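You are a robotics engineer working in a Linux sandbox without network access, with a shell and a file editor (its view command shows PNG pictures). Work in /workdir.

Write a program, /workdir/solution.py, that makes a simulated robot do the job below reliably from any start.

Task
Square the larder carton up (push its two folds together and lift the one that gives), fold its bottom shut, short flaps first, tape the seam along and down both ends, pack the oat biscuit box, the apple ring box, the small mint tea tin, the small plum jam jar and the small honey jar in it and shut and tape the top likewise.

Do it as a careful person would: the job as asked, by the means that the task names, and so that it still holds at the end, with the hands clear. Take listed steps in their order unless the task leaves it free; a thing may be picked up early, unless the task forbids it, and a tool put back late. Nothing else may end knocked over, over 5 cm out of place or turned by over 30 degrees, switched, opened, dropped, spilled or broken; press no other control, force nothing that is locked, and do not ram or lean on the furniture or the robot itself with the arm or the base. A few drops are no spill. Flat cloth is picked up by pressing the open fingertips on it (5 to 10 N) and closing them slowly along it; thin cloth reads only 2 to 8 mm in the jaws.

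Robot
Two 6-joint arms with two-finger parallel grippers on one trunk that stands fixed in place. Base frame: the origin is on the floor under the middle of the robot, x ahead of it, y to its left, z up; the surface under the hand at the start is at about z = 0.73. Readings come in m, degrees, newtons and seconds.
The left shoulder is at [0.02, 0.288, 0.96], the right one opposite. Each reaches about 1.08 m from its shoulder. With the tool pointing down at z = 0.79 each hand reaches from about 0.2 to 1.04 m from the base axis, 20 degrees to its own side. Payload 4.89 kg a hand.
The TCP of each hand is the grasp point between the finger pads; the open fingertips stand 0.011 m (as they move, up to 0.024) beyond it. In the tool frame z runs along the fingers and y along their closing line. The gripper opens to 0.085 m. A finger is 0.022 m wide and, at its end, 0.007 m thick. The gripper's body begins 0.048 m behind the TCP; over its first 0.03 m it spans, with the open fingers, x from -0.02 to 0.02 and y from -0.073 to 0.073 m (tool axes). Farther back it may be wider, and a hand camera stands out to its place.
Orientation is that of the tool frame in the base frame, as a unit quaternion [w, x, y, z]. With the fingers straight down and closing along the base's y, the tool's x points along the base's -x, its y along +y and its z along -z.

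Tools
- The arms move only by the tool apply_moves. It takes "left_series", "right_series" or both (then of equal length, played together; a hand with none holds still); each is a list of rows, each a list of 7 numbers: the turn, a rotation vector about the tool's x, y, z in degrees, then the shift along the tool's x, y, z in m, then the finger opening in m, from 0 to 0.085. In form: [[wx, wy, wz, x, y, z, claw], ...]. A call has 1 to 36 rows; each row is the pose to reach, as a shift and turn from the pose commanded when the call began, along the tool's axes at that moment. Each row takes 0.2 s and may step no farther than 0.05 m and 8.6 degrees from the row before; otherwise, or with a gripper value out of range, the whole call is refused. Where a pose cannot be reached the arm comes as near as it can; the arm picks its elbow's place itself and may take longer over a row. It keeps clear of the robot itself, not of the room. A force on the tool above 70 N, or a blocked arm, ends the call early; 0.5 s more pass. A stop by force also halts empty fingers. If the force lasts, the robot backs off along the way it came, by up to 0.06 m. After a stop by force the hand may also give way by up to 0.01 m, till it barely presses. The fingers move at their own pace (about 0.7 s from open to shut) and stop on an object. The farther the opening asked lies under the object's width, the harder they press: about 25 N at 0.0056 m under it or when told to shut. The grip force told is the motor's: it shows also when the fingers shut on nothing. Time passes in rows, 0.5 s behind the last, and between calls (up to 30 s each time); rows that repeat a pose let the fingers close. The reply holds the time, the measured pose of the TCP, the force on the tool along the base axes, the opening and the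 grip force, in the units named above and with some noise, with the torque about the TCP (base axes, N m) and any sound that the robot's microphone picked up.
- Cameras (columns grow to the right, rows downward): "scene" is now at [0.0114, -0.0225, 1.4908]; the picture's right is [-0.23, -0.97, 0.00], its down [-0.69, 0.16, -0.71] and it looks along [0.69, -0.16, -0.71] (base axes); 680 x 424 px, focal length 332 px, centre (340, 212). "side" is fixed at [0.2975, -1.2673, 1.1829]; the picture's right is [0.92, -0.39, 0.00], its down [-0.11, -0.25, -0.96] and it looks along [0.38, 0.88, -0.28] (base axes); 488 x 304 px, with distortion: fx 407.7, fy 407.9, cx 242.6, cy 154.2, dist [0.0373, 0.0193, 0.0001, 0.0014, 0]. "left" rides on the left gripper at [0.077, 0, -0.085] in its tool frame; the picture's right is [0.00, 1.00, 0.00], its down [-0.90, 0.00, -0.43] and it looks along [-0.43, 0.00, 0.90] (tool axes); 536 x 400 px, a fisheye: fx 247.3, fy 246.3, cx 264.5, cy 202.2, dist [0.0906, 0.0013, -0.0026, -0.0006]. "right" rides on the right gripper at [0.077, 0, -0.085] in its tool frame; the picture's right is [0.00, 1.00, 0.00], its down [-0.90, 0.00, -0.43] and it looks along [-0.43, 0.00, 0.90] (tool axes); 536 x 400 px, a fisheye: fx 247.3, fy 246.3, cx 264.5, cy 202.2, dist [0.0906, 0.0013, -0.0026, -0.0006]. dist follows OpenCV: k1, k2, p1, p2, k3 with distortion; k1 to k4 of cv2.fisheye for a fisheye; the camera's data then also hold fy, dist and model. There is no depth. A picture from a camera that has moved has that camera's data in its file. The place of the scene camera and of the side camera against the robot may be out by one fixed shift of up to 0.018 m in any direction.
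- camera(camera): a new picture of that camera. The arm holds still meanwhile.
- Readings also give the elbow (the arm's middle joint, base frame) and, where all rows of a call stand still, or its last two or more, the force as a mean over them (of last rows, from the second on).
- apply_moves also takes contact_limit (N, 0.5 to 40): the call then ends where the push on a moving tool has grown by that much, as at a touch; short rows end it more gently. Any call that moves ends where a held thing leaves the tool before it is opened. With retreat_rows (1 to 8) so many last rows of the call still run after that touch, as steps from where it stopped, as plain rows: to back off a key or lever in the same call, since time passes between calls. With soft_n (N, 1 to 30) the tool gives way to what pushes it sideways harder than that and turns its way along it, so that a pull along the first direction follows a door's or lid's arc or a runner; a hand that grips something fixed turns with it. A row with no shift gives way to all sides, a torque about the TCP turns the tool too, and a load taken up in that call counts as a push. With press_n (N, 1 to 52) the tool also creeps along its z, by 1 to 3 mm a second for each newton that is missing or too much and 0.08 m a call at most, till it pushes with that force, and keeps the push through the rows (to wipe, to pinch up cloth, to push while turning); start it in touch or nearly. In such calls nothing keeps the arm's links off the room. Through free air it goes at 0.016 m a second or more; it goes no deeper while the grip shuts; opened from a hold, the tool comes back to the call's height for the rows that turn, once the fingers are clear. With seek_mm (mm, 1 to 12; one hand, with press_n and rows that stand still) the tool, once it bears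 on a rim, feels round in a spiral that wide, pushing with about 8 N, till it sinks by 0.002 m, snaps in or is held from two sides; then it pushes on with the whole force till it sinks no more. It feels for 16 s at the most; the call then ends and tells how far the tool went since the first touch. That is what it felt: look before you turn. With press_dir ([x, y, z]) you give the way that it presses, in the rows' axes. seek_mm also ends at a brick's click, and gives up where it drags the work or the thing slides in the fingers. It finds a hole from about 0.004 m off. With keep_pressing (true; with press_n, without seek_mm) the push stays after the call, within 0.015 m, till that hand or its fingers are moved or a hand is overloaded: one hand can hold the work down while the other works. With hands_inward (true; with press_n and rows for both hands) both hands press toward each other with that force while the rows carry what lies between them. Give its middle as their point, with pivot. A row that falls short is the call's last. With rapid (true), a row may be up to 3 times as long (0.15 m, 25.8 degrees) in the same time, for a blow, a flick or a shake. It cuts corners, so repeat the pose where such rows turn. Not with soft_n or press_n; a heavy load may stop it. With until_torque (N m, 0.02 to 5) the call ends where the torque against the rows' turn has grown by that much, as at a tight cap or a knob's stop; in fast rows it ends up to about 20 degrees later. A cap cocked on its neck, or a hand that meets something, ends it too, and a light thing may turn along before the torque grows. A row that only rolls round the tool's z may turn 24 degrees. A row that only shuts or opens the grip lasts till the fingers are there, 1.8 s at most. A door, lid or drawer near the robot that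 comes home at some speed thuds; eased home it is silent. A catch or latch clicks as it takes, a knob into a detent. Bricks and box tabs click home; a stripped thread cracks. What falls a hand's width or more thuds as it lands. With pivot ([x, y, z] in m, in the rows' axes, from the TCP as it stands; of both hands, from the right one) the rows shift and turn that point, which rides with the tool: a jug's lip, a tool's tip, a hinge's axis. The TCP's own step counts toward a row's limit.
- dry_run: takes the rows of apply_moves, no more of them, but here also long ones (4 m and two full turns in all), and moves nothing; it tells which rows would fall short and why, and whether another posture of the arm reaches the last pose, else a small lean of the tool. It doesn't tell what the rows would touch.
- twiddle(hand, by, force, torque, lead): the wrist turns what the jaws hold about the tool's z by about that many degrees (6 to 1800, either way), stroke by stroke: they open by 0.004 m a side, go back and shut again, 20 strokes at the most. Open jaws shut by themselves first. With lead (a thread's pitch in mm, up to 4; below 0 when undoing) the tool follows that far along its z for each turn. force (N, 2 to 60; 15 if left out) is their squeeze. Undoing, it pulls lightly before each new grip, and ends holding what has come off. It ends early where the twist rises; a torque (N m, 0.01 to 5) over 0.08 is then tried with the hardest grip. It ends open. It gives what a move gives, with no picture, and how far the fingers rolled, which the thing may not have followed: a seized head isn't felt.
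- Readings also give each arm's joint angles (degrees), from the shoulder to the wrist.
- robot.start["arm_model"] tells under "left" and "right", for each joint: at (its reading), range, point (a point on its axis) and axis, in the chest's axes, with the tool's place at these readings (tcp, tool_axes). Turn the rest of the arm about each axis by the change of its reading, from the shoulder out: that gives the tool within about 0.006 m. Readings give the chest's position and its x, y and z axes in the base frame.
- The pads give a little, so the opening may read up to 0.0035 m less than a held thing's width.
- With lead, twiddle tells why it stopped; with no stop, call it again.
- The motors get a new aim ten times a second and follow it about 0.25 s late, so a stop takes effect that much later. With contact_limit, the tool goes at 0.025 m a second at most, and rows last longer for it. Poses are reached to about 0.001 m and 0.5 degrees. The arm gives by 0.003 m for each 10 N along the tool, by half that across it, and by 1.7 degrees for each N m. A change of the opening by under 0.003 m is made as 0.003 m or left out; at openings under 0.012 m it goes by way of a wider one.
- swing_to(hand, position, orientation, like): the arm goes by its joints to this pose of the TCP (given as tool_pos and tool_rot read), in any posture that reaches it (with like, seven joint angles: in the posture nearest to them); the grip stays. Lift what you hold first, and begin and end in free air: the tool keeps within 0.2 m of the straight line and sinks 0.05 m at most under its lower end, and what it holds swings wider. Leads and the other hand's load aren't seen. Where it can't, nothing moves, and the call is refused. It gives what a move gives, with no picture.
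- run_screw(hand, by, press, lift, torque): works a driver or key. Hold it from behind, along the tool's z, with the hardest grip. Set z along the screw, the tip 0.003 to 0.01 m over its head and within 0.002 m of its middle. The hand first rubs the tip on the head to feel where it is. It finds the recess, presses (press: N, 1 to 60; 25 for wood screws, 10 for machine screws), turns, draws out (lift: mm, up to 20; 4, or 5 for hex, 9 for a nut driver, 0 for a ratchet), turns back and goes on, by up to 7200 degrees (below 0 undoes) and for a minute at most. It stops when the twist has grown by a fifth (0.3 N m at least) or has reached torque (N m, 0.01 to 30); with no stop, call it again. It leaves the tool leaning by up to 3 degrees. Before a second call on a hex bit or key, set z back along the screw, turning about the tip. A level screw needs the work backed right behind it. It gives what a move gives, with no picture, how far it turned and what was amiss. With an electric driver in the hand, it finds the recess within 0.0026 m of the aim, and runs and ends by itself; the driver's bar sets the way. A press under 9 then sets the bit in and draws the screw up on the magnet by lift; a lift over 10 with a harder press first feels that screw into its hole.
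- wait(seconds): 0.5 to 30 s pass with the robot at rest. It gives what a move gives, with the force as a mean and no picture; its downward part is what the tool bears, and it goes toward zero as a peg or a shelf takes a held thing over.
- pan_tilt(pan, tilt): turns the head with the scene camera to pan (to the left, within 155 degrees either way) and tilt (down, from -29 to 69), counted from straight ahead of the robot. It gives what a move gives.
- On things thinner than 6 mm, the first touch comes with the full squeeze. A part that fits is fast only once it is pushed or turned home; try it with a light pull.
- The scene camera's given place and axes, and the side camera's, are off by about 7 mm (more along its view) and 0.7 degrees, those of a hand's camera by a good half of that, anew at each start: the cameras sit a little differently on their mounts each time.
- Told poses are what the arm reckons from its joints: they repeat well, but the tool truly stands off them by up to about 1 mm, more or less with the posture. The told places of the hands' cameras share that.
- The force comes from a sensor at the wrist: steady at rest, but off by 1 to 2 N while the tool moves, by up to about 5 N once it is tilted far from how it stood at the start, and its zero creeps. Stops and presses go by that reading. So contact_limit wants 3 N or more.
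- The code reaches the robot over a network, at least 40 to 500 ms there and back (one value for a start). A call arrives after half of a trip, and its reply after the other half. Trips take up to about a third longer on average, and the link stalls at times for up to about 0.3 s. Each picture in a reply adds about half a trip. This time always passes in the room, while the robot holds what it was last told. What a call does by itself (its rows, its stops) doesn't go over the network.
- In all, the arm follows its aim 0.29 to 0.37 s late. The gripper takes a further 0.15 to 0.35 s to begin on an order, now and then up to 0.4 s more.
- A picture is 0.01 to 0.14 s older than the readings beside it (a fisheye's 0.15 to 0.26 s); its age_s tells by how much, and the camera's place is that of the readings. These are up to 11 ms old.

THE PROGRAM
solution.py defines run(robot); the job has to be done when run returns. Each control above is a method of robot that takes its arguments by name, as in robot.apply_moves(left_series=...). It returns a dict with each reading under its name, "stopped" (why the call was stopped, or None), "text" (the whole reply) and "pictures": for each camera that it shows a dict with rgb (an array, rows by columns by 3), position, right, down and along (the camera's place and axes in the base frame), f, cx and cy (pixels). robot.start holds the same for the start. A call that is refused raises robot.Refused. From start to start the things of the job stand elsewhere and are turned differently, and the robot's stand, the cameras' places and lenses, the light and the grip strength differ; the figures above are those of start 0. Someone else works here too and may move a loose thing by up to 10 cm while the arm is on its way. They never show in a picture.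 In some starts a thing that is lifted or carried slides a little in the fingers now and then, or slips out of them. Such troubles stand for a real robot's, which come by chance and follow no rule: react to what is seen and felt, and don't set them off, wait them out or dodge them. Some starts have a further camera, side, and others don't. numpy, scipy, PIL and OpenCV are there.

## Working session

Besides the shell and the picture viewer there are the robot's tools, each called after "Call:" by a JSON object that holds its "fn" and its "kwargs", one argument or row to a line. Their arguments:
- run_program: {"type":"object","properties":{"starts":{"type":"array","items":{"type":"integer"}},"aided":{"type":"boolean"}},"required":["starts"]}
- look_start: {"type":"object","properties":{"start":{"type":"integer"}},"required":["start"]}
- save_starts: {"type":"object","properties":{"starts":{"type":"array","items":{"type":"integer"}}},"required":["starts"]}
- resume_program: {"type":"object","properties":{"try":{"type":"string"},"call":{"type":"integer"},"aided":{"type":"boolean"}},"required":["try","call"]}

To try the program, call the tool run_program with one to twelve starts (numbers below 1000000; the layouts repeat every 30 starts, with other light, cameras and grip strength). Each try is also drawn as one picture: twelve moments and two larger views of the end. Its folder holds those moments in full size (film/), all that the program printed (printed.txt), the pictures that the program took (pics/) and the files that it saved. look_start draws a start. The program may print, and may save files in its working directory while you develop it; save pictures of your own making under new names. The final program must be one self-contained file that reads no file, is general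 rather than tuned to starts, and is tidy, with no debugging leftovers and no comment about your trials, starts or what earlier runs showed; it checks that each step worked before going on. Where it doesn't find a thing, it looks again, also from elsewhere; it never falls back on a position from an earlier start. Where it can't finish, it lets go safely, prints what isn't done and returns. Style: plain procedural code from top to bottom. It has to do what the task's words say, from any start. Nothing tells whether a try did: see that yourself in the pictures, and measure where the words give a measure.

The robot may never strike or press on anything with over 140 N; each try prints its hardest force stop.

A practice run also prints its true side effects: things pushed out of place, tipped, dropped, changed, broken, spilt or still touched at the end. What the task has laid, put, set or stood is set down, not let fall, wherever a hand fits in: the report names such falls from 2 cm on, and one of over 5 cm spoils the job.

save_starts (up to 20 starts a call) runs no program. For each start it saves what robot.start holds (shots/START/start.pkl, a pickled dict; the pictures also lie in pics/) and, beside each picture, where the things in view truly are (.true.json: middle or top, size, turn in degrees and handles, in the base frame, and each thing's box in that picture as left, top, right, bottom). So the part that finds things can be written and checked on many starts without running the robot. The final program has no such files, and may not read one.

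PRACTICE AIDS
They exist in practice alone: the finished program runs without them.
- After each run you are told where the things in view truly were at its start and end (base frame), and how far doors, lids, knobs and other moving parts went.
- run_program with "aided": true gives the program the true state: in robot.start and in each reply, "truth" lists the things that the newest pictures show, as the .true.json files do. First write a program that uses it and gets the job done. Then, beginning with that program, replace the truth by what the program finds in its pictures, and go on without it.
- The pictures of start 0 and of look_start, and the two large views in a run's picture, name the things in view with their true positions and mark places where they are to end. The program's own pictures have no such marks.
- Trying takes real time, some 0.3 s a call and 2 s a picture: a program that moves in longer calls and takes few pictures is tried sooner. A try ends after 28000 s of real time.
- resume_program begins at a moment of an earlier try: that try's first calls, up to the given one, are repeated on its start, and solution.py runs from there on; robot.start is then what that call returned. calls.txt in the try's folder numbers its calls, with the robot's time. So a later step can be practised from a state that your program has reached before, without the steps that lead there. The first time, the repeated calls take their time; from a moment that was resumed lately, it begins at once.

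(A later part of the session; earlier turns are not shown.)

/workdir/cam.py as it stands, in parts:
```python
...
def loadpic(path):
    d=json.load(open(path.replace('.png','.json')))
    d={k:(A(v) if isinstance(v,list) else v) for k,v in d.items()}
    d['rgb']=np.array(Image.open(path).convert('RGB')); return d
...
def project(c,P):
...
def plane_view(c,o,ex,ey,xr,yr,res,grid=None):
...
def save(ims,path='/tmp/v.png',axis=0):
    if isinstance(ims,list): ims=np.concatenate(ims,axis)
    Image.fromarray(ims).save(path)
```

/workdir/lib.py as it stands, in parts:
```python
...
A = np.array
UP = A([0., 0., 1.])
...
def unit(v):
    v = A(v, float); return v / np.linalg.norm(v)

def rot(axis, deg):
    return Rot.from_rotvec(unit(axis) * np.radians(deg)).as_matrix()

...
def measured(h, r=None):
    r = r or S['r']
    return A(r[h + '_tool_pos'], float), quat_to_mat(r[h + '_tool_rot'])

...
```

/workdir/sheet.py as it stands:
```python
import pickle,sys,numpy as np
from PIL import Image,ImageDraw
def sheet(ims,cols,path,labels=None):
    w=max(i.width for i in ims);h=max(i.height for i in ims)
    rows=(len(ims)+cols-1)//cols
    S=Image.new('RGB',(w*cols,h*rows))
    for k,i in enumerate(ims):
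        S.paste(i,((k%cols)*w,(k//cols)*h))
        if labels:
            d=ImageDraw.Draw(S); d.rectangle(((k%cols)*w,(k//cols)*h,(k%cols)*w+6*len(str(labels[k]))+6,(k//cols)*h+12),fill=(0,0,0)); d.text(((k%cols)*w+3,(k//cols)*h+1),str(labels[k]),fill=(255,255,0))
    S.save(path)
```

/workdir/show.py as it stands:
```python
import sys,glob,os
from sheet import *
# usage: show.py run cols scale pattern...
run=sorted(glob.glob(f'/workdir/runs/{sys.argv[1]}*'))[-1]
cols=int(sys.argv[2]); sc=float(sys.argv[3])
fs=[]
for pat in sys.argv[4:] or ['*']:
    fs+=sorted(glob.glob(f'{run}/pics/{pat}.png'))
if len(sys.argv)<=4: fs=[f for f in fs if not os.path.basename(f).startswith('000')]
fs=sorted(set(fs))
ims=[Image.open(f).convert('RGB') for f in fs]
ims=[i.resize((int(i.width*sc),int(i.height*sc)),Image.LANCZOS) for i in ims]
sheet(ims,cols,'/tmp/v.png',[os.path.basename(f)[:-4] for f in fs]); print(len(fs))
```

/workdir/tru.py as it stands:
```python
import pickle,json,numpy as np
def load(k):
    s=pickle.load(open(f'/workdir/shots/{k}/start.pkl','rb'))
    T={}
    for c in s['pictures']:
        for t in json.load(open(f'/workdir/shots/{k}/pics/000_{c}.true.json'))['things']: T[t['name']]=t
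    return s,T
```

View /tmp/v.png

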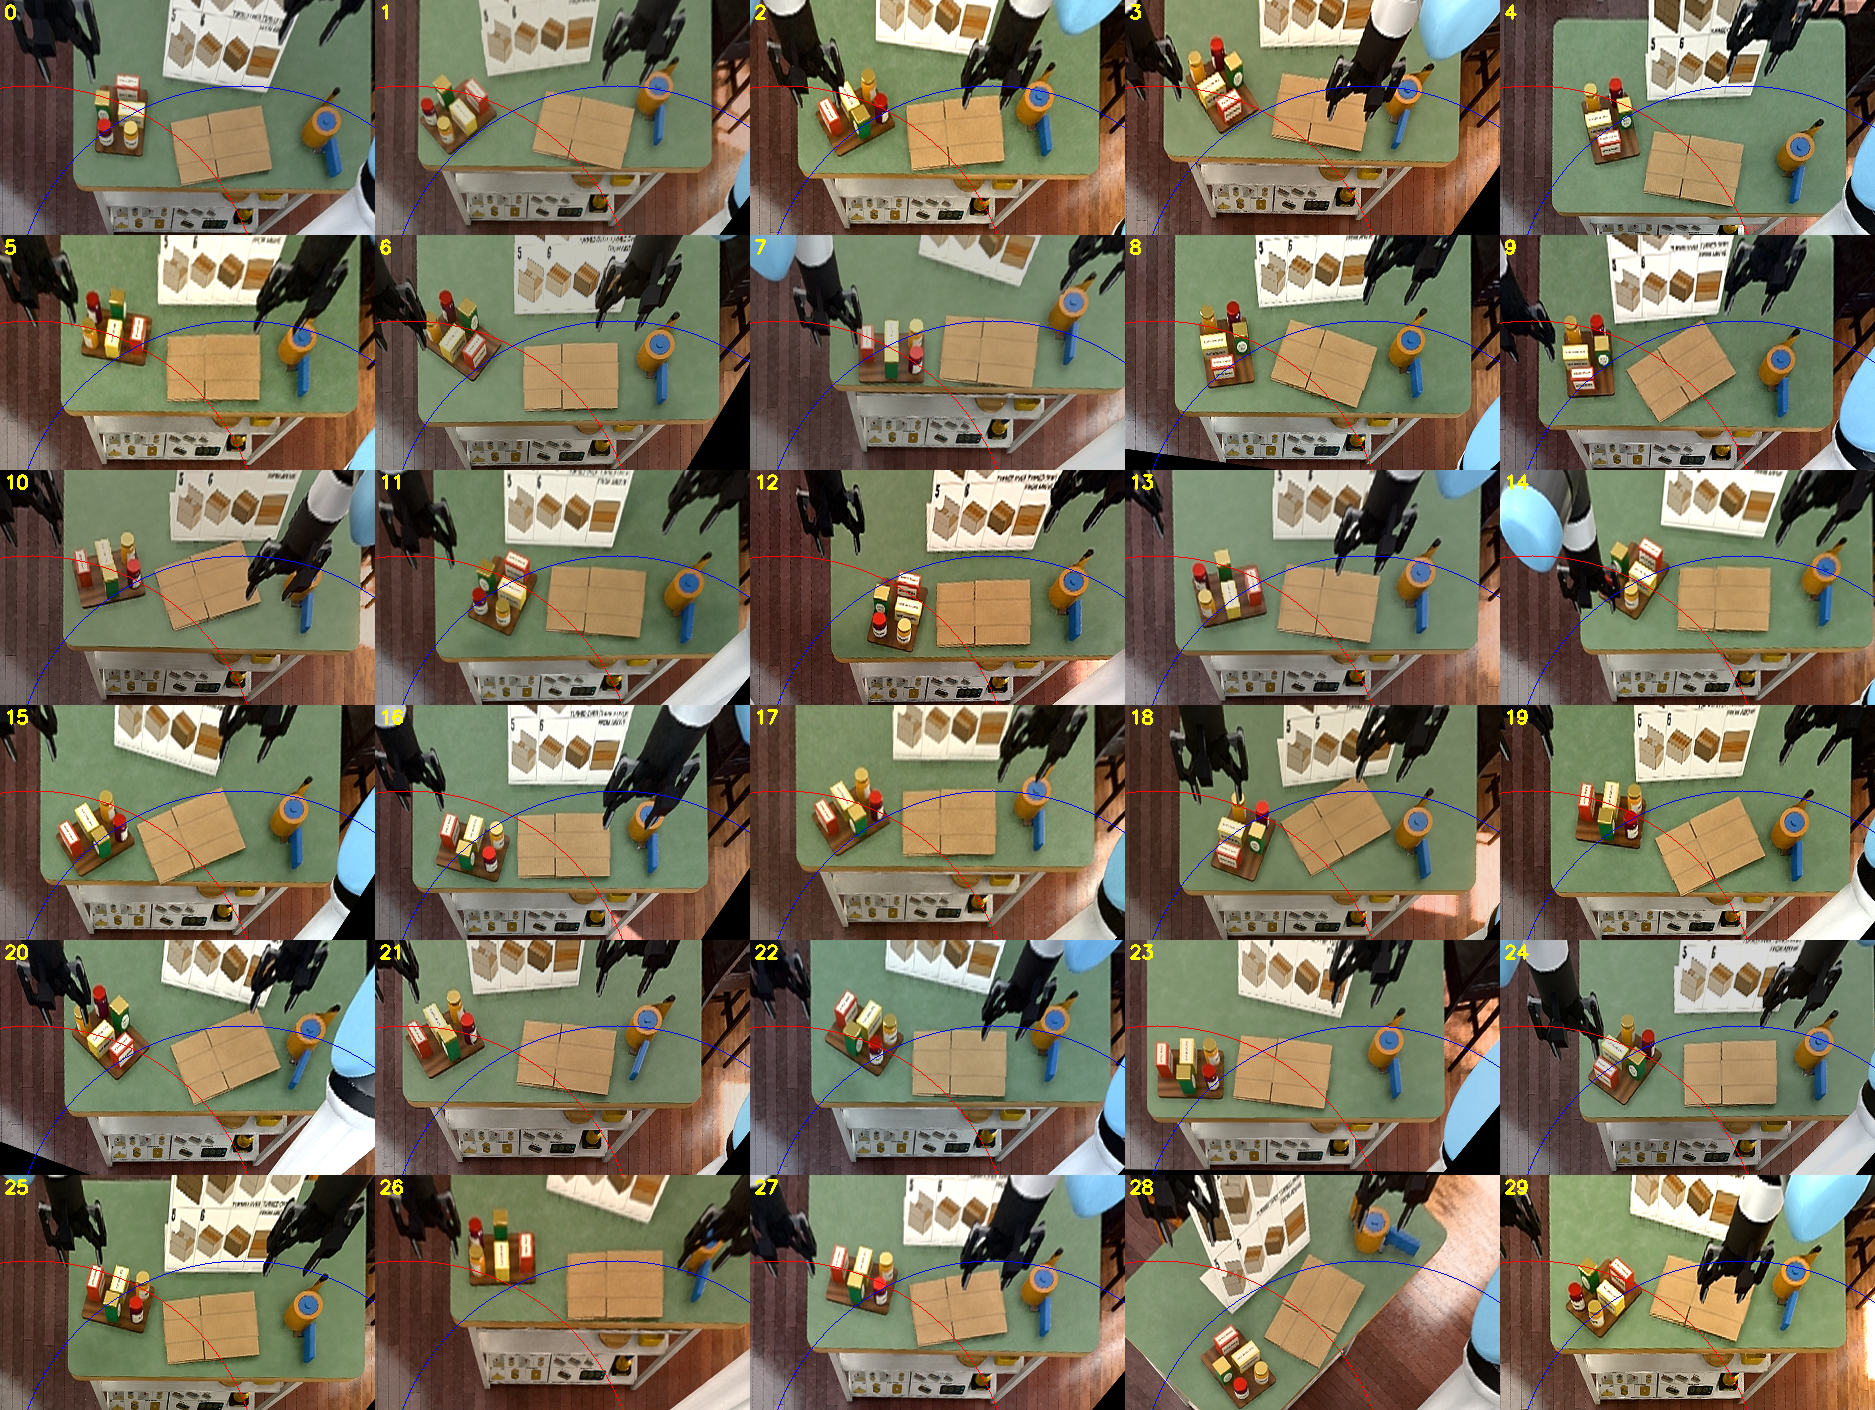

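```bash
cd /workdir && cat > data.py <<'EOF'
import pickle, glob, json, numpy as np
from cam import *
from tru import load
def norm(c):
    return {k:(np.array(v) if isinstance(v,list) else v) for k,v in c.items()}
def looks(k):
    log,T=pickle.load(open(f'/workdir/runs/029_start{k}/looks.pkl','rb'))
    return [(t,cam,norm(c),r) for t,cam,c,r in log],T
KS=[3,7,9,19,26,28]
EOF
cat > /tmp/h.py <<'EOF'
import sys; sys.path.insert(0,'/workdir')
from data import *
from lib import rot,UP
np.set_printoptions(precision=2,suppress=True,linewidth=170)
def col(c,P):
    uv=project(c,P).round().astype(int).reshape(-1,2); H,W=c['rgb'].shape[:2]
    uv=uv[(uv[:,0]>0)&(uv[:,0]<W)&(uv[:,1]>0)&(uv[:,1]<H)]
    return np.median(c['rgb'][uv[:,1],uv[:,0]],0) if len(uv) else np.zeros(3)
g=np.array([[x,y,0] for x in np.linspace(-1,1,7) for y in np.linspace(-1,1,7)])
f=lambda v:np.log((v[[0,2]]+3)/(v[1]+3))
print(list(looks(3)[0][2][2].keys()))
for k in KS:
    log,T=looks(k); c0=T['larder carton']; C=rot(UP,c0['yaw']); O=np.array(c0['centre'])
    for tag,cam,c,r in log:
        if tag not in('park','goods') and c is not log[2][2]: continue
        tab=col(c,np.array([O+C@np.array([x,y,0]) for x in (-0.125,0.275) for y in np.linspace(-0.1,0.1,9)]))
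        s=f'{k} {cam} {tag} tab {tab} {f(tab)}'
        if tag!='goods': t=col(c,O+(g*[0.08,0.1,0]+[0,0,0.008])@C.T); s+=f' card {t} {f(t)-f(tab)}'
        else:
            for n,h in(('oat biscuit box',.021),('apple ring box',.025),('small mint tea tin',.034),('small plum jam jar',.031),('small honey jar',.031)):
                t=col(c,np.array(T[n]['centre'])+g*0.015+[0,0,h]); s+=f' {t.astype(int)}'
        print(s)
R=[]
for k in range(30):
    s,T=load(k)
    if 'larder carton' not in T: continue
    c=loadpic(f'/workdir/shots/{k}/pics/000_scene.png');c0=T['larder carton']; C=rot(UP,c0['yaw']); O=np.array(c0['centre'])
    tab=col(c,np.array([O+C@np.array([x,y,0]) for x in (-0.14,0.29) for y in np.linspace(-0.1,0.1,9)])); t=col(c,O+(g*[0.08,0.1,0]+[0,0,0.008])@C.T)
    R.append([*f(tab),*(f(t)-f(tab)),tab[1],t[1]/tab[1]])
R=np.array(R); print(R.min(0),np.median(R,0),R.max(0))
EOF
python /tmp/h.py; python show.py 029_start26 4 0.7 '*_right' '*_left' ; cp /tmp/v.png /tmp/a.png;  python show.py 029_start3 4 0.7 '*_right' '*_left'; python -c "
from PIL import Image; import numpy as np
a=np.array(Image.open('/tmp/a.png'));b=np.array(Image.open('/tmp/v.png'));Image.fromarray(np.concatenate([a,b])).save('/tmp/v.png')"
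```

```text
['position', 'right', 'down', 'along', 'f', 'cx', 'cy', 'fy', 'dist', 'model', 'age_s', 'rgb']
3 scene park tab [108. 118.  84.] [-0.09 -0.33] card [182. 139.  89.] [ 0.35 -0.1 ]
3 right carton tab [141.5 145.5 106.5] [-0.03 -0.3 ] card [222. 172. 116.] [ 0.28 -0.08]
3 right goods tab [110. 123.  88.] [-0.11 -0.33] [224 209 182] [222 205 178] [219 181 112] [219  67  56] [218 179 104]
3 left goods tab [167.  181.  131.5] [-0.08 -0.31] [255 253 220] [255 252 222] [255 220 132] [255  82  69] [255 232 167]
7 scene park tab [201.  192.5 147.5] [ 0.04 -0.26] card [245. 201. 144.] [ 0.15 -0.07]
7 right carton tab [189.  211.5 166.5] [-0.11 -0.24] card [255. 220. 167.] [ 0.26 -0.04]
7 right goods tab [113.5 122.  103. ] [-0.07 -0.16] [255 253 238] [255 251 236] [255 244 199] [251  54  32] [255 233 162]
7 left goods tab [162. 181. 140.] [-0.11 -0.25] [235 222 198] [237 211 188] [233 197 142] [223  74  63] [227 194 137]
9 scene park tab [ 92.  109.5  83.5] [-0.17 -0.26] card [160. 126.  87.] [ 0.4 -0.1]
9 right carton tab [124.  144.5 115. ] [-0.15 -0.22] card [214. 171. 124.] [ 0.37 -0.09]
9 right goods tab [33. 31. 32.] [0.06 0.03] [233 221 201] [227 212 192] [220 181 100] [219  45  30] [230 192 113]
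9 left goods tab [143. 168. 138.] [-0.16 -0.19] [250 246 224] [253 248 230] [241 208 125] [227  47  32] [243 209 129]
19 scene park tab [53.5 62.5 43. ] [-0.15 -0.35] card [98. 77. 50.] [ 0.38 -0.06]
19 right carton tab [155.5 172.5 142. ] [-0.1  -0.19] card [228. 188. 138.] [ 0.29 -0.11]
19 right goods tab [47.5 42.5 34.5] [ 0.1  -0.19] [248 239 217] [247 229 206] [250 230 193] [228  52  31] [242 210 138]
19 left goods tab [152. 172. 133.] [-0.12 -0.25] [228 217 194] [229 214 193] [223 185 112] [222  58  45] [228 194 126]
26 scene park tab [152.  135.5  91.5] [ 0.11 -0.38] card [191. 141.  91.] [ 0.19 -0.04]
26 right carton tab [156.  172.5 132.5] [-0.1  -0.26] card [239. 186. 130.] [ 0.35 -0.09]
26 right goods tab [123. 135. 103.] [-0.09 -0.26] [253 238 215] [250 231 203] [245 201 119] [250  69  56] [255 233 199]
26 left goods tab [108. 119.  85.] [-0.09 -0.33] [242 225 199] [239 222 196] [238 196 121] [240  88  79] [243 207 156]
28 scene park tab [104.  114.5  82.5] [-0.09 -0.32] card [182. 142.  97.] [ 0.34 -0.05]
28 right carton tab [138. 151. 119.] [-0.09 -0.23] card [219. 173. 124.] [ 0.32 -0.09]
28 right goods tab [135.  150.5 116. ] [-0.11 -0.25] [255 243 218] [255 240 216] [255 231 192] [254 158 154] [251 205 121]
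28 left goods tab [160. 181. 142.] [-0.12 -0.24] [255 251 228] [255 251 226] [250 211 126] [255 159 155] [251 216 143]
[-0.25 -0.39  0.31 -0.12 58.    1.11] [ -0.15  -0.28   0.37  -0.1  121.5    1.17] [ -0.03  -0.18   0.43  -0.07 167.     1.4 ]
8
8
```

View /tmp/v.png

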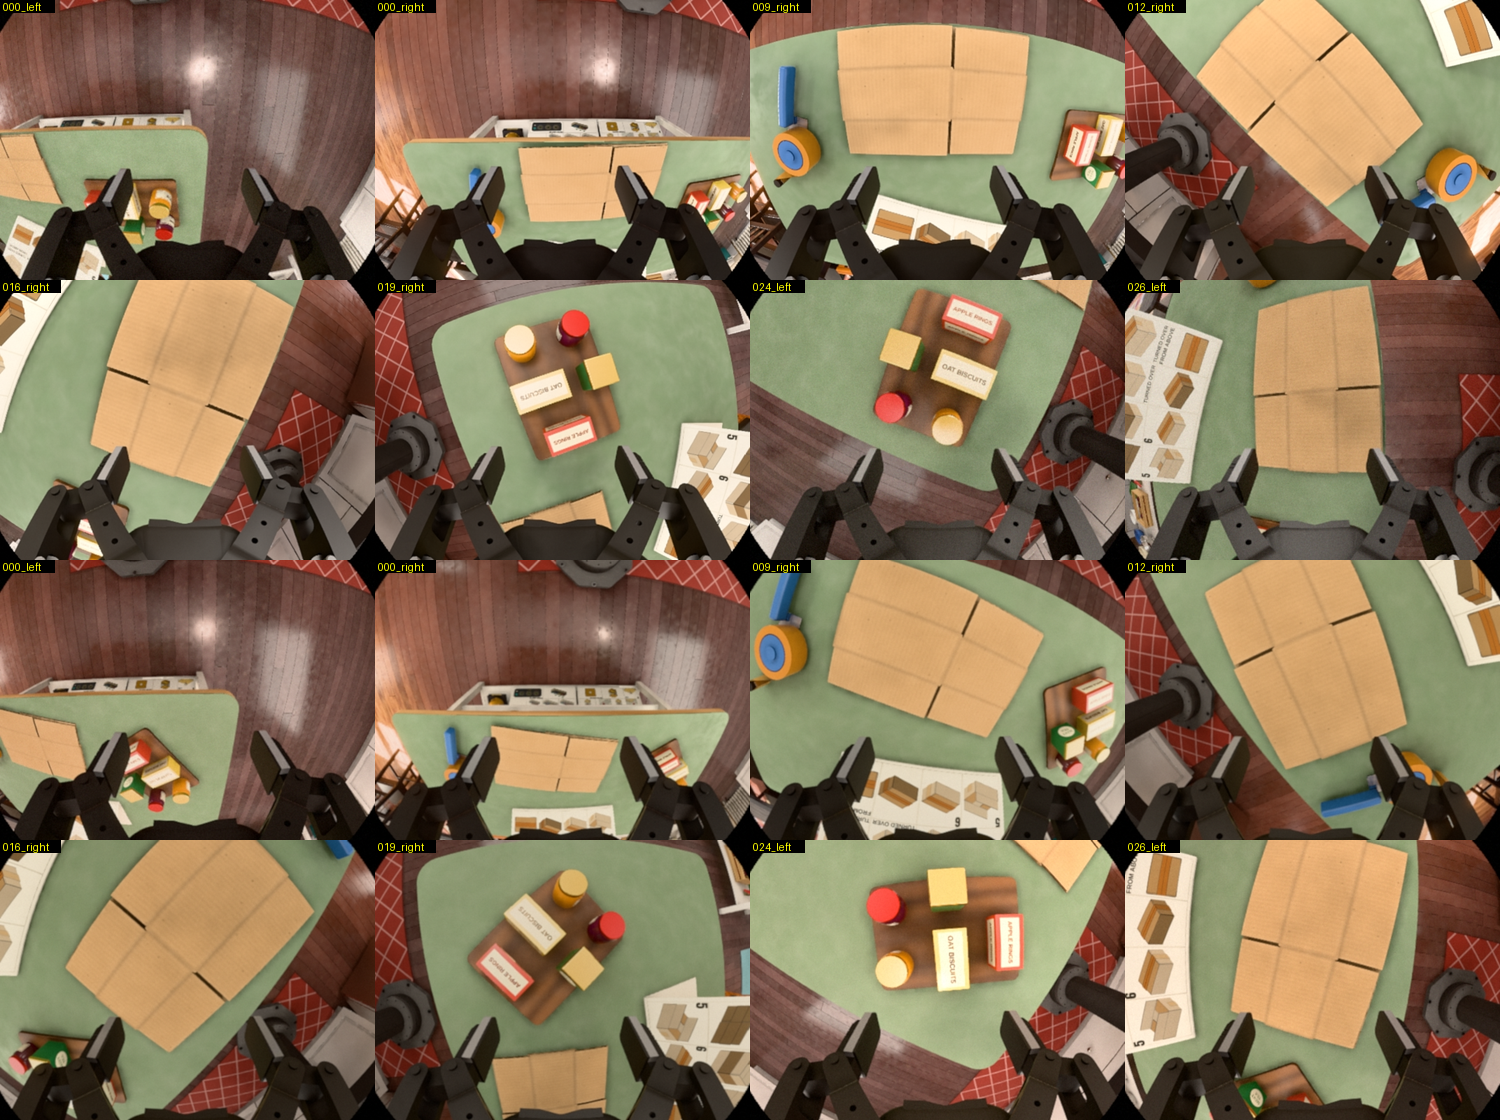

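```bash
cd /workdir && cat > vis.py <<'EOF'
import cv2
import numpy as np
from scipy.optimize import minimize
from scipy.spatial.transform import Rotation
from lib import A, UP, unit, rot

TABLE = 0.73

def pixels(view, points):
    """Where points of the base frame lie in a picture, and whether they are in front of it."""
    q = (points - view['eye']).astype(np.float32) @ view['axes'].astype(np.float32)
    off = np.hypot(q[..., 0], q[..., 1]) + 1e-9
    if view['lens'] is None:
        scale = 1 / np.maximum(q[..., 2], 1e-3)
    else:
        angle = np.arctan2(off, q[..., 2])
        scale = angle * np.polyval([*view['lens'][::-1], 1], angle * angle) / off
    return (view['cx'] + view['fx'] * scale * q[..., 0]).astype(np.float32), (view['cy'] + view['fy'] * scale * q[..., 1]).astype(np.float32)

def sample(view, layer, points):
    col, row = pixels(view, points.reshape(-1, points.shape[-2], 3))
    parts = [cv2.remap(view[layer], col[i:i + 30000], row[i:i + 30000], cv2.INTER_LINEAR, borderValue=np.nan) for i in range(0, len(col), 30000)]
    return np.concatenate(parts).reshape(points.shape[:-1])

def develop(picture):
    rgb = cv2.GaussianBlur(picture['rgb'].astype(np.float32), (0, 0), 0.7) + 4
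    red, blue, light = np.log(rgb[..., 0] / rgb[..., 1]), np.log(rgb[..., 2] / rgb[..., 1]), np.log(rgb[..., 1])
    green = (red < 0.02) & (red > -0.3) & (blue < -0.12) & (blue > -0.45) & (light > 3.6)
    usual = [np.median(m[green]) for m in (red, blue, light)] if green.sum() > 1500 else (-0.12, -0.26, 5.0)
    red, blue, light = red - usual[0], blue - usual[1], light - usual[2]
    def within(m, low, high, soft):
        return np.clip(np.minimum(m - low, high - m) / soft + 0.5, 0, 1).astype(np.float32)
    lit = within(light, -1.7, 9, 0.4)
    return dict(eye=A(picture['position']), axes=np.column_stack([picture['right'], picture['down'], picture['along']]),
                fx=picture['f'], fy=picture.get('fy', picture['f']), cx=picture['cx'], cy=picture['cy'],
                lens=picture['dist'] if picture.get('model') == 'fisheye' else None,
                table=within(red, -0.2, 0.13, 0.06) * within(blue, -0.2, 0.13, 0.06) * lit,
                card=within(red, 0.16, 0.65, 0.2) * within(blue, -0.7, 0.07, 0.14) * lit,
                blue=within(blue - red, 0.6, 9, 0.4) * lit,
                orange=within(blue, -9, -0.36, 0.2) * within(red, 0.25, 0.9, 0.1) * lit,
                red=within(red - 0.5 * np.minimum(blue, 0) + blue, 0.62, 9, 0.2) * lit,
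                bright=(2.5 * (light + red)).astype(np.float32), rgb=picture['rgb'])

def outline(view, corners, gap, count=64):
    """Points just inside and just outside the outline of a convex body, gap pixels from it."""
    rays = corners - view['eye']
    ahead = unit(rays.mean(0))
    side = unit(np.cross(ahead, [0.3, 0.9, 0.1]))
    plan = rays @ np.column_stack([side, np.cross(ahead, side)]) / (rays @ ahead)[:, None]
    order = cv2.convexHull(plan.astype(np.float32), returnPoints=False).ravel()
    order = np.append(order, order[0])
    ring = rays[order]
    run = np.append(0, np.cumsum(np.linalg.norm(np.diff(plan[order], axis=0), axis=1)))
    at = (np.arange(count) + 0.5) / count * run[-1]
    edge = np.searchsorted(run, at) - 1
    share = ((at - run[edge]) / (run[edge + 1] - run[edge]))[:, None]
    points = ring[edge] * (1 - share) + ring[edge + 1] * share
    outward = np.cross(ring[edge + 1], ring[edge])
    outward *= (gap / view['fx'] * np.linalg.norm(points, axis=1) / np.linalg.norm(outward, axis=1))[:, None]
    return view['eye'] + points - outward, view['eye'] + points + outward

def contrast(view, layer, inside, outside):
    return np.nan_to_num(np.clip(sample(view, layer, inside) - sample(view, layer, outside), -0.3, 1)).mean(-1)

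def placed(shape, pose):
    return shape @ rot(UP, pose[2]).T + [pose[0], pose[1], TABLE]

def agreement(view, body, pose, gap):
    return np.mean([contrast(view, layer, *outline(view, placed(shape, pose), gap, 160)) for layer, shape in body])

def polish(cost, start, steps):
    steps = A(steps, float)
    best = minimize(lambda v: cost(start + v * steps), np.zeros(len(steps)), method='Nelder-Mead',
                    options=dict(initial_simplex=np.vstack([np.zeros(len(steps)), np.eye(len(steps))]), xatol=0.04, fatol=1e-4, adaptive=True))
    return start + best.x * steps

def search(view, body, guess, span, turn, step):
    pose = A(guess, float)
    size = max(np.hypot(shape[:, 0], shape[:, 1]).max() for _, shape in body)
    pixel = np.linalg.norm(placed(body[0][1], pose).mean(0) - view['eye']) / view['fx']
    for _ in range(2):
        line = np.arange(-span, span + step / 2, step)
        shifts = np.stack([*np.meshgrid(line, line), np.zeros((len(line), len(line)))], -1).reshape(-1, 1, 3)
        yaws = pose[2] + np.linspace(-turn, turn, 2 * int(np.radians(turn) * size / step / 1.5 + 0.5) + 1)
        score = A([sum(contrast(view, layer, *(rim + shifts for rim in outline(view, placed(shape, [*pose[:2], yaw]), max(1.5, step / pixel), 40)))
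                       for layer, shape in body) for yaw in yaws])
        i, j = np.unravel_index(score.argmax(), score.shape)
        pose = A([*(pose[:2] + shifts[j, 0, :2]), yaws[i]])
        span, turn, step = 2 * step, min(turn, np.degrees(3 * step / size)), step / 2
    pose = polish(lambda q: -agreement(view, body, q, 1.5), pose, [0.002, 0.002, np.degrees(0.002 / size)])
    return pose, agreement(view, body, pose, 3)

def box(x, y, z):
    return A([[i, j, k] for i in x for j in y for k in z], float)

def disc(x, y, radius, heights):
    return A([[x + radius * np.cos(t), y + radius * np.sin(t), z] for t in np.arange(24) * np.pi / 12 for z in heights])

FLAT = np.vstack([box([-0.11], [-0.1255, 0.1255], [0, 0.0034]), box([-0.111], [-0.1215, 0.1215], [0.007]),
                  box([0.04, 0.259], [-0.1255, 0.1255], [0.0125]), box([0.259], [-0.1215, 0.1215], [0.005])]) - [0.074, 0, 0]

def draw(view, body, pose):
    im = view['rgb'].copy()
    for _, shape in body:
        c, r = pixels(view, outline(view, placed(shape, pose), 0, 120)[0])
        for a, b in zip(c, r): cv2.circle(im, (int(round(a)), int(round(b))), 0, (255, 0, 255), -1)
    return im
EOF
cat > /tmp/h.py <<'EOF'
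import sys,time; sys.path.insert(0,'/workdir')
from data import *
from vis import *
from lib import measured
np.set_printoptions(precision=1,suppress=True,linewidth=170)
print({k:v for k,v in looks(3)[1]['larder carton'].items()})
def fix(v,R,e):
    return dict(v,eye=v['eye']+R@e[:3],axes=R@Rotation.from_rotvec(e[3:],degrees=True).as_matrix()@R.T@v['axes'])
for k in KS:
    log,T=looks(k); c0=T['larder carton']; tp=np.array([*(np.array(c0['centre'])+rot(UP,c0['yaw'])@[0.074,0,0])[:2],c0['yaw']])
    err=lambda p:(p-tp)*[1000,1000,1]
    body=[('card',FLAT)]; t=time.time()
    p,s=search(develop(log[0][2]),body,[0.8,-0.25,-90],0.3,89,0.015); print(k,'scene',err(p),round(s,2),round(time.time()-t,1))
    V=[(develop(c),measured('right',r)[1]) for tag,cam,c,r in log[2:5]]; P=[]
    for v,R in V:
        q,s=search(v,body,p,0.04,6,0.008); P.append(q); print('   ',err(q),round(s,2),end='')
    t=time.time(); x=np.array([*np.mean(P,0),0,0,0,0,0,0])
    for gap in (6,3,1.5):
        x=polish(lambda x:-sum(agreement(fix(v,R,x[3:]),body,x[:3],gap) for v,R in V),x,np.array([.001,.001,.3,.001,.001,.001,.2,.2,.2])*gap/1.5)
    print('\n    joint',err(x[:3]),x[3:6]*1000,np.round(x[6:]*10),[round(agreement(fix(v,R,x[3:]),body,x[:3],1.5),2) for v,R in V],round(time.time()-t,1))
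EOF
python /tmp/h.py
```

```text
{'name': 'larder carton', 'centre': [0.866, -0.16, 0.732], 'size': [0.22, 0.101, 0.004], 'yaw': -99.0, 'tilt': 0, 'foot_top_z': [0.73, 0.733]}
3 scene [ 9.   1.5 -1.3] 0.99 0.2Traceback (most recent call last):
  File "/tmp/h.py", line 14, in <module>
    V=[(develop(c),measured('right',r)[1]) for tag,cam,c,r in log[2:5]]; P=[]
                   ~~~~~~~~^^^^^^^^^^^
  File "/workdir/lib.py", line 24, in measured
    return A(r[h + '_tool_pos'], float), quat_to_mat(r[h + '_tool_rot'])
             ~^^^^^^^^^^^^^^^^^
KeyError: 'right_tool_pos'
```

```bash
cd /workdir && python - <<'EOF'
s=open('/tmp/h.py').read()
s=s.replace("eye=v['eye']+R@e[:3],axes=R@Rotation.from_rotvec(e[3:],degrees=True).as_matrix()@R.T@v['axes']","eye=v['eye']+v['axes']@e[:3],axes=v['axes']@Rotation.from_rotvec(e[3:],degrees=True).as_matrix()").replace("measured('right',r)[1]","None")
s+='''    ims.append(np.concatenate([draw(fix(v,R,x[3:]),body,x[:3]) for v,R in V],1))
save(ims[:3])
'''
s=s.replace("for k in KS:","ims=[]\nfor k in KS:")
open('/tmp/h.py','w').write(s)
EOF
python /tmp/h.py
```

```text
{'name': 'larder carton', 'centre': [0.866, -0.16, 0.732], 'size': [0.22, 0.101, 0.004], 'yaw': -99.0, 'tilt': 0, 'foot_top_z': [0.73, 0.733]}
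3 scene [ 9.   1.5 -1.3] 0.99 0.2
    [ 3.  -8.4  0.3] 0.56    [-7.4 -3.7 -0.5] 0.51    [-4.1 -5.1 -0.9] 0.44
    joint [-0.7 -1.7 -0.5] [ 1.5 -4.   7.9] [-4.  0.  2.] [np.float32(0.66), np.float32(0.58), np.float32(0.57)] 1.4
7 scene [ -9.2 -18.6  -0.7] 0.76 0.2
    [-5.1 -5.7 -1.2] 0.77    [-0.   5.4  0. ] 0.68    [ 3.1 -1.9 -1.5] 0.64
    joint [ 0.3 -0.5 -1.1] [1.7 0.3 2.1] [-5.  2.  6.] [np.float32(0.58), np.float32(0.48), np.float32(0.43)] 1.6
9 scene [-21.1   4.5  -0.8] 0.97 0.2
    [-0.   4.1 -0.3] 0.9    [-0.9 -3.8 -0.5] 0.79    [-3.9 -2.1 -0.2] 0.64
    joint [-1.6 -1.4 -0.7] [ 0.2  2.6 -1.5] [ 9. -6.  4.] [np.float32(0.74), np.float32(0.68), np.float32(0.46)] 1.3
19 scene [-0.8  2.6 -0.1] 0.93 0.2
    [-8.2 -8.9 -0.9] 0.88    [-0.3  9.3 -0. ] 0.84    [ 9.  -5.8  0.1] 0.54
    joint [-0.2 -1.4 -0.3] [1.  4.1 3.5] [-6.  6.  1.] [np.float32(0.68), np.float32(0.57), np.float32(0.48)] 1.6
26 scene [ 19.9 -11.8  -0.7] 0.72 0.2
    [-2.5  1.2  1.1] 0.64    [-2.8  5.4  0.5] 0.61    [-0.7  6.   0.2] 0.44
    joint [ 0.7 -0.7  0.3] [ 2.5  6.7 -5.6] [ 6. -1. -0.] [np.float32(0.68), np.float32(0.51), np.float32(0.4)] 1.5
28 scene [-3.7  3.5  0.7] 0.98 0.2
    [1.4 8.3 0.1] 0.85    [ 0.  -4.4  0.5] 0.79    [-3.9 -1.1 -0. ] 0.65
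    joint [-0.   0.9  0.9] [-1.6  3.4 -3. ] [11. -4. -9.] [np.float32(0.71), np.float32(0.75), np.float32(0.53)] 1.6
```

```bash
cd /workdir && cat > /tmp/h.py <<'EOF'
import sys,time; sys.path.insert(0,'/workdir')
from data import *
from vis import *
np.set_printoptions(precision=1,suppress=True,linewidth=170)
def fix(v,e):
    return dict(v,eye=v['eye']+v['axes']@e[:3],axes=v['axes']@Rotation.from_rotvec(e[3:],degrees=True).as_matrix())
GOODS={'oat biscuit box':(0.095,0.05,0.042),'apple ring box':(0.085,0.045,0.05),'small mint tea tin':(0.051,0.051,0.068),'small plum jam jar':(0.052,0,0.062),'small honey jar':(0.052,0,0.062)}
def top(n,z):
    a,b,h=GOODS[n]
    return box([-a/2,a/2],[-b/2,b/2],[z+h]) if b else disc(0,0,a/2,[z+h])
ims=[]
for k in KS:
    log,T=looks(k); c0=T['larder carton']; tp=np.array([*(np.array(c0['centre'])+rot(UP,c0['yaw'])@[0.074,0,0])[:2],c0['yaw']])
    body=[('card',FLAT)]
    V=[develop(c) for tag,cam,c,r in log[2:5]]; x=np.array([*tp,0,0,0,0,0,0])
    for gap in (8,4,2):
        x=polish(lambda x:-sum(agreement(fix(v,x[3:]),body,x[:3],gap) for v in V),x,np.array([.001,.001,.3,.001,.001,.001,.2,.2,.2])*gap/1.5)
    c=[l[2] for l in log if l[:2]==('goods','right')][0]; v=fix(develop(c),x[3:]); G=np.mean([T[n]['centre'] for n in GOODS],0); im=v['rgb'].copy()
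    print(k,end=' ')
    for n in GOODS:
        b=[('bright',top(n,0.01))]; t=time.time()
        p,s=search(v,b,[*T[n]['centre'][:2],T[n]['yaw']],0.012,10*(GOODS[n][1]>0),0.003)
        print(((p-[*T[n]['centre'][:2],T[n]['yaw']])*[1000,1000,1]),round(float(s),2),end=' ')
        im=draw(dict(v,rgb=im),b,p)
    print(); ims.append(cv2.resize(im[:280,120:420],None,fx=2,fy=2,interpolation=cv2.INTER_CUBIC))
print([T[n] for n in GOODS])
save([np.concatenate(ims[:3],1),np.concatenate(ims[3:],1)])
EOF
python /tmp/h.py
```

```text
3 [-0.1 -1.4 -0.8] 1.0 [ 1.1  0.4 -0.4] 0.99 [-0.1  0.1 -1. ] 0.95 [-1.3 -2.3 -2.4] 1.0 [ 1.4 -0.1  7.5] 0.74 
7 [-0.2 -0.1 -0.8] 0.96 [  0.3 -12.3   0.3] 0.55 [ 0.3 -0.4 -0.8] 0.9 [-1.1 -0.7  1.7] 0.83 [-3.5  2.   4.2] 0.74 
9 [-0.8 -1.6 -0.4] 1.0 [ 0.  -1.  -0.2] 1.0 [-1.2 -0.3  0.2] 0.99 [-2.1 -2.   4. ] 0.99 [-4.9 -4.4  4.1] 0.68 
19 [-0.4  0.1 -0.1] 1.0 [ 0.3 -1.3 -0.3] 0.75 [ 1.4  0.2 -0.9] 0.9 [-1.1  0.6 -0.3] 0.91 [-4.   2.8 -2. ] 0.84 
26 [-0.1 -0.1 -0.1] 1.0 [-1.2 -0.8 -0.6] 0.94 [-0.7 -1.7 -0.5] 0.99 [ 1.4 -1.7  1.8] 0.99 [ 0.9 -3.9  1.3] 0.73 
28 [-0.6 -1.6 -0.7] 1.0 [ 0.5 -1.7 -1.1] 0.74 [ 0.9 -1.1 -1.1] 0.95 [ 0.1  2.4 -0.5] 0.83 [0.  3.6 7.3] 0.83 
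[{'name': 'oat biscuit box', 'centre': [0.575, 0.062, 0.761], 'size': [0.095, 0.05, 0.042], 'yaw': -53.0, 'tilt': 0, 'foot_top_z': [0.74, 0.782]}, {'name': 'apple ring box', 'centre': [0.634, 0.133, 0.765], 'size': [0.085, 0.045, 0.05], 'yaw': -53.0, 'tilt': 0, 'foot_top_z': [0.74, 0.79]}, {'name': 'small mint tea tin', 'centre': [0.513, 0.145, 0.774], 'size': [0.051, 0.051, 0.068], 'yaw': -53.0, 'tilt': 0, 'foot_top_z': [0.74, 0.808]}, {'name': 'small plum jam jar', 'centre': [0.449, 0.08, 0.771], 'size': [0.052, 0.052, 0.062], 'yaw': -53.0, 'tilt': 0, 'foot_top_z': [0.74, 0.802]}, {'name': 'small honey jar', 'centre': [0.507, 0.003, 0.771], 'size': [0.052, 0.052, 0.062], 'yaw': -53.0, 'tilt': 0, 'foot_top_z': [0.74, 0.802]}]
```

View /tmp/v.png

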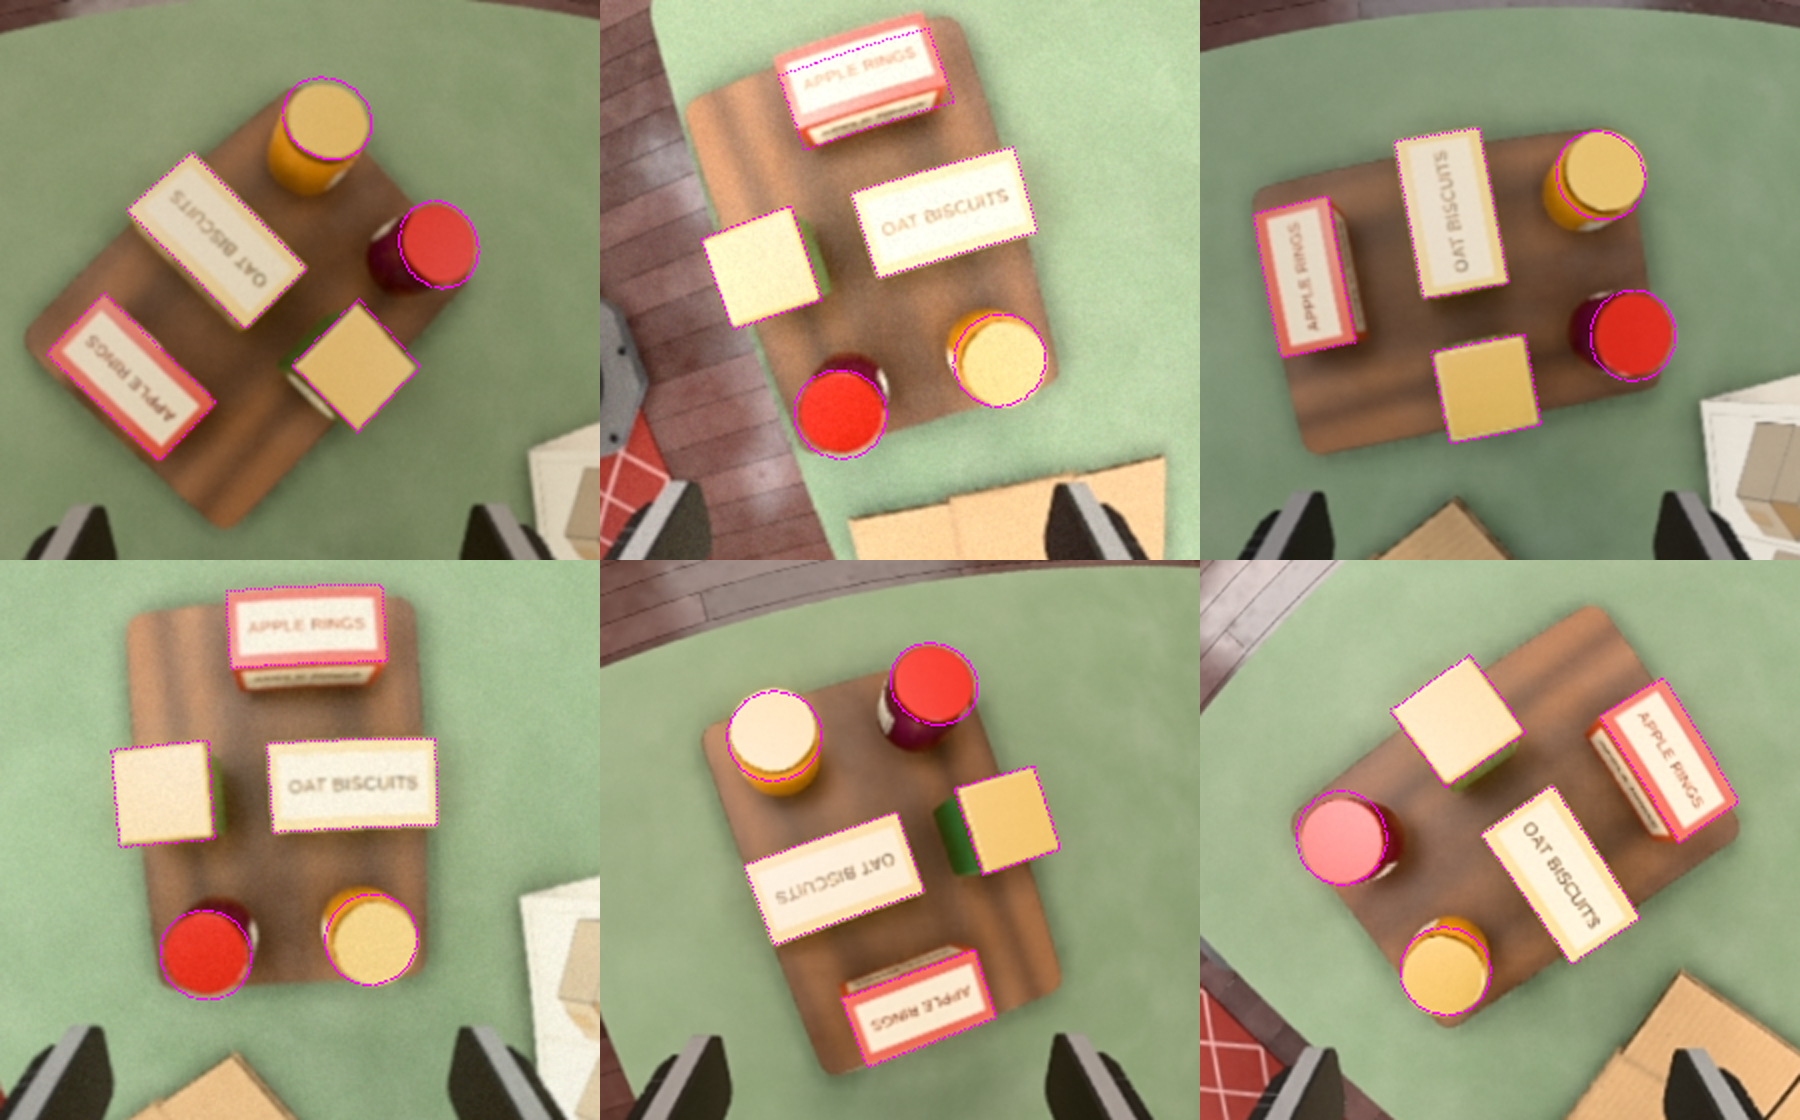

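```bash
cd /workdir
grep -h "^stopped" runs/*/printed.txt | sed 's/[0-9.]\+/N/g' | sort | uniq -c | cut -c1-300; head -c 900 runs/027_start6/calls.txt; cat > /tmp/h.py <<'EOF'
import sys,time; sys.path.insert(0,'/workdir')
from data import *
from vis import *
np.set_printoptions(precision=1,suppress=True,linewidth=170)
def fix(v,e):
    return dict(v,eye=v['eye']+v['axes']@e[:3],axes=v['axes']@Rotation.from_rotvec(e[3:],degrees=True).as_matrix())
log,T=looks(19); c0=T['larder carton']; tp=np.array([*(np.array(c0['centre'])+rot(UP,c0['yaw'])@[0.074,0,0])[:2],c0['yaw']])
body=[('card',FLAT)]
V=[develop(c) for tag,cam,c,r in log[2:5]]; x=np.array([*tp,0,0,0,0,0,0])
for gap in (8,4,2):
    x=polish(lambda x:-sum(agreement(fix(v,x[3:]),body,x[:3],gap) for v in V),x,np.array([.001,.001,.3,.001,.001,.001,.2,.2,.2])*gap/1.5)
ims=[]
v=fix(V[0],x[3:]); c=dict(log[2][2],position=v['eye'],right=v['axes'][:,0],down=v['axes'][:,1],along=v['axes'][:,2])
G=rot(UP,1)
for z in (0.779,0.786):
    ims.append(plane_view(c,[0.757,-0.596,z],G[:,0],G[:,1],(-0.17,0.17),(-0.08,0.08),0.0004,grid=0.01))
a=pic('027','182_right')['rgb']; b=pic('027','163_right')['rgb']
row=np.concatenate([b,a],1); row=cv2.resize(row,(ims[0].shape[1]*2,int(400*ims[0].shape[1]*2/1072)))
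save([np.concatenate(ims,1),row])
EOF
python /tmp/h.py
```

```text
      3 stopped: stopped in row N (left hand): the arm was blocked (forearm on something outside); the commanded pose is now the measured one
      4 stopped: stopped in row N (left hand): the force on the tool changed by as much as was asked; the commanded pose now lies on the row's line, as far along as the tool got
      5 stopped: stopped in row N (left hand): the force on the tool passed its limit at N N (the readings are from after the stop); the commanded pose is now the measured one
      1 stopped: stopped in row N (left hand): the held thing left the tool; the commanded pose is now the measured one
      7 stopped: stopped in row N (right hand): the force on the tool changed by as much as was asked; the commanded pose now lies on the row's line, as far along as the tool got
      3 stopped: stopped in row N (right hand): the force on the tool passed its limit at N N (the readings are from after the stop); the commanded pose is now the measured one
      2 stopped: stopped in row N (right hand): the held thing left the tool; the commanded pose is now the measured one
1 3.4 s apply_moves
2 5.5 s apply_moves
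3 6.6 s apply_moves
4 8.9 s apply_moves
5 9.9 s apply_moves
6 11.6 s apply_moves
7 14.9 s apply_moves
8 17.6 s apply_moves
9 20.2 s apply_moves
10 23.0 s apply_moves
11 27.0 s apply_moves
12 29.7 s apply_moves
13 33.8 s apply_moves
14 34.0 s camera
15 35.5 s apply_moves
16 37.2 s apply_moves
17 37.3 s camera
18 40.1 s apply_moves
19 40.3 s camera
20 43.1 s apply_moves
21 43.3 s camera
22 48.9 s apply_moves
23 49.1 s camera
24 55.2 s apply_moves
25 55.4 s camera
26 56.8 s apply_moves
27 56.9 s camera
28 58.9 s apply_moves
29 60.6 s apply_moves
30 65.0 s apply_moves
31 66.7 s apply_moves
32 66.9 s camera
33 67.2 s camera
34 69.5 s apply_moves
35 69.7 s camera
36 70.0 s camera
37 72.3 s apply_moves
38 72.5 s camera
39 74.9 s apply_moves
40 75.0 s camera
41 80.0 s apply_moves
42 80.2 s camera
43 83.5 s apply_moves
44 83.7 s camera
45 85.9 s apply_moves
```

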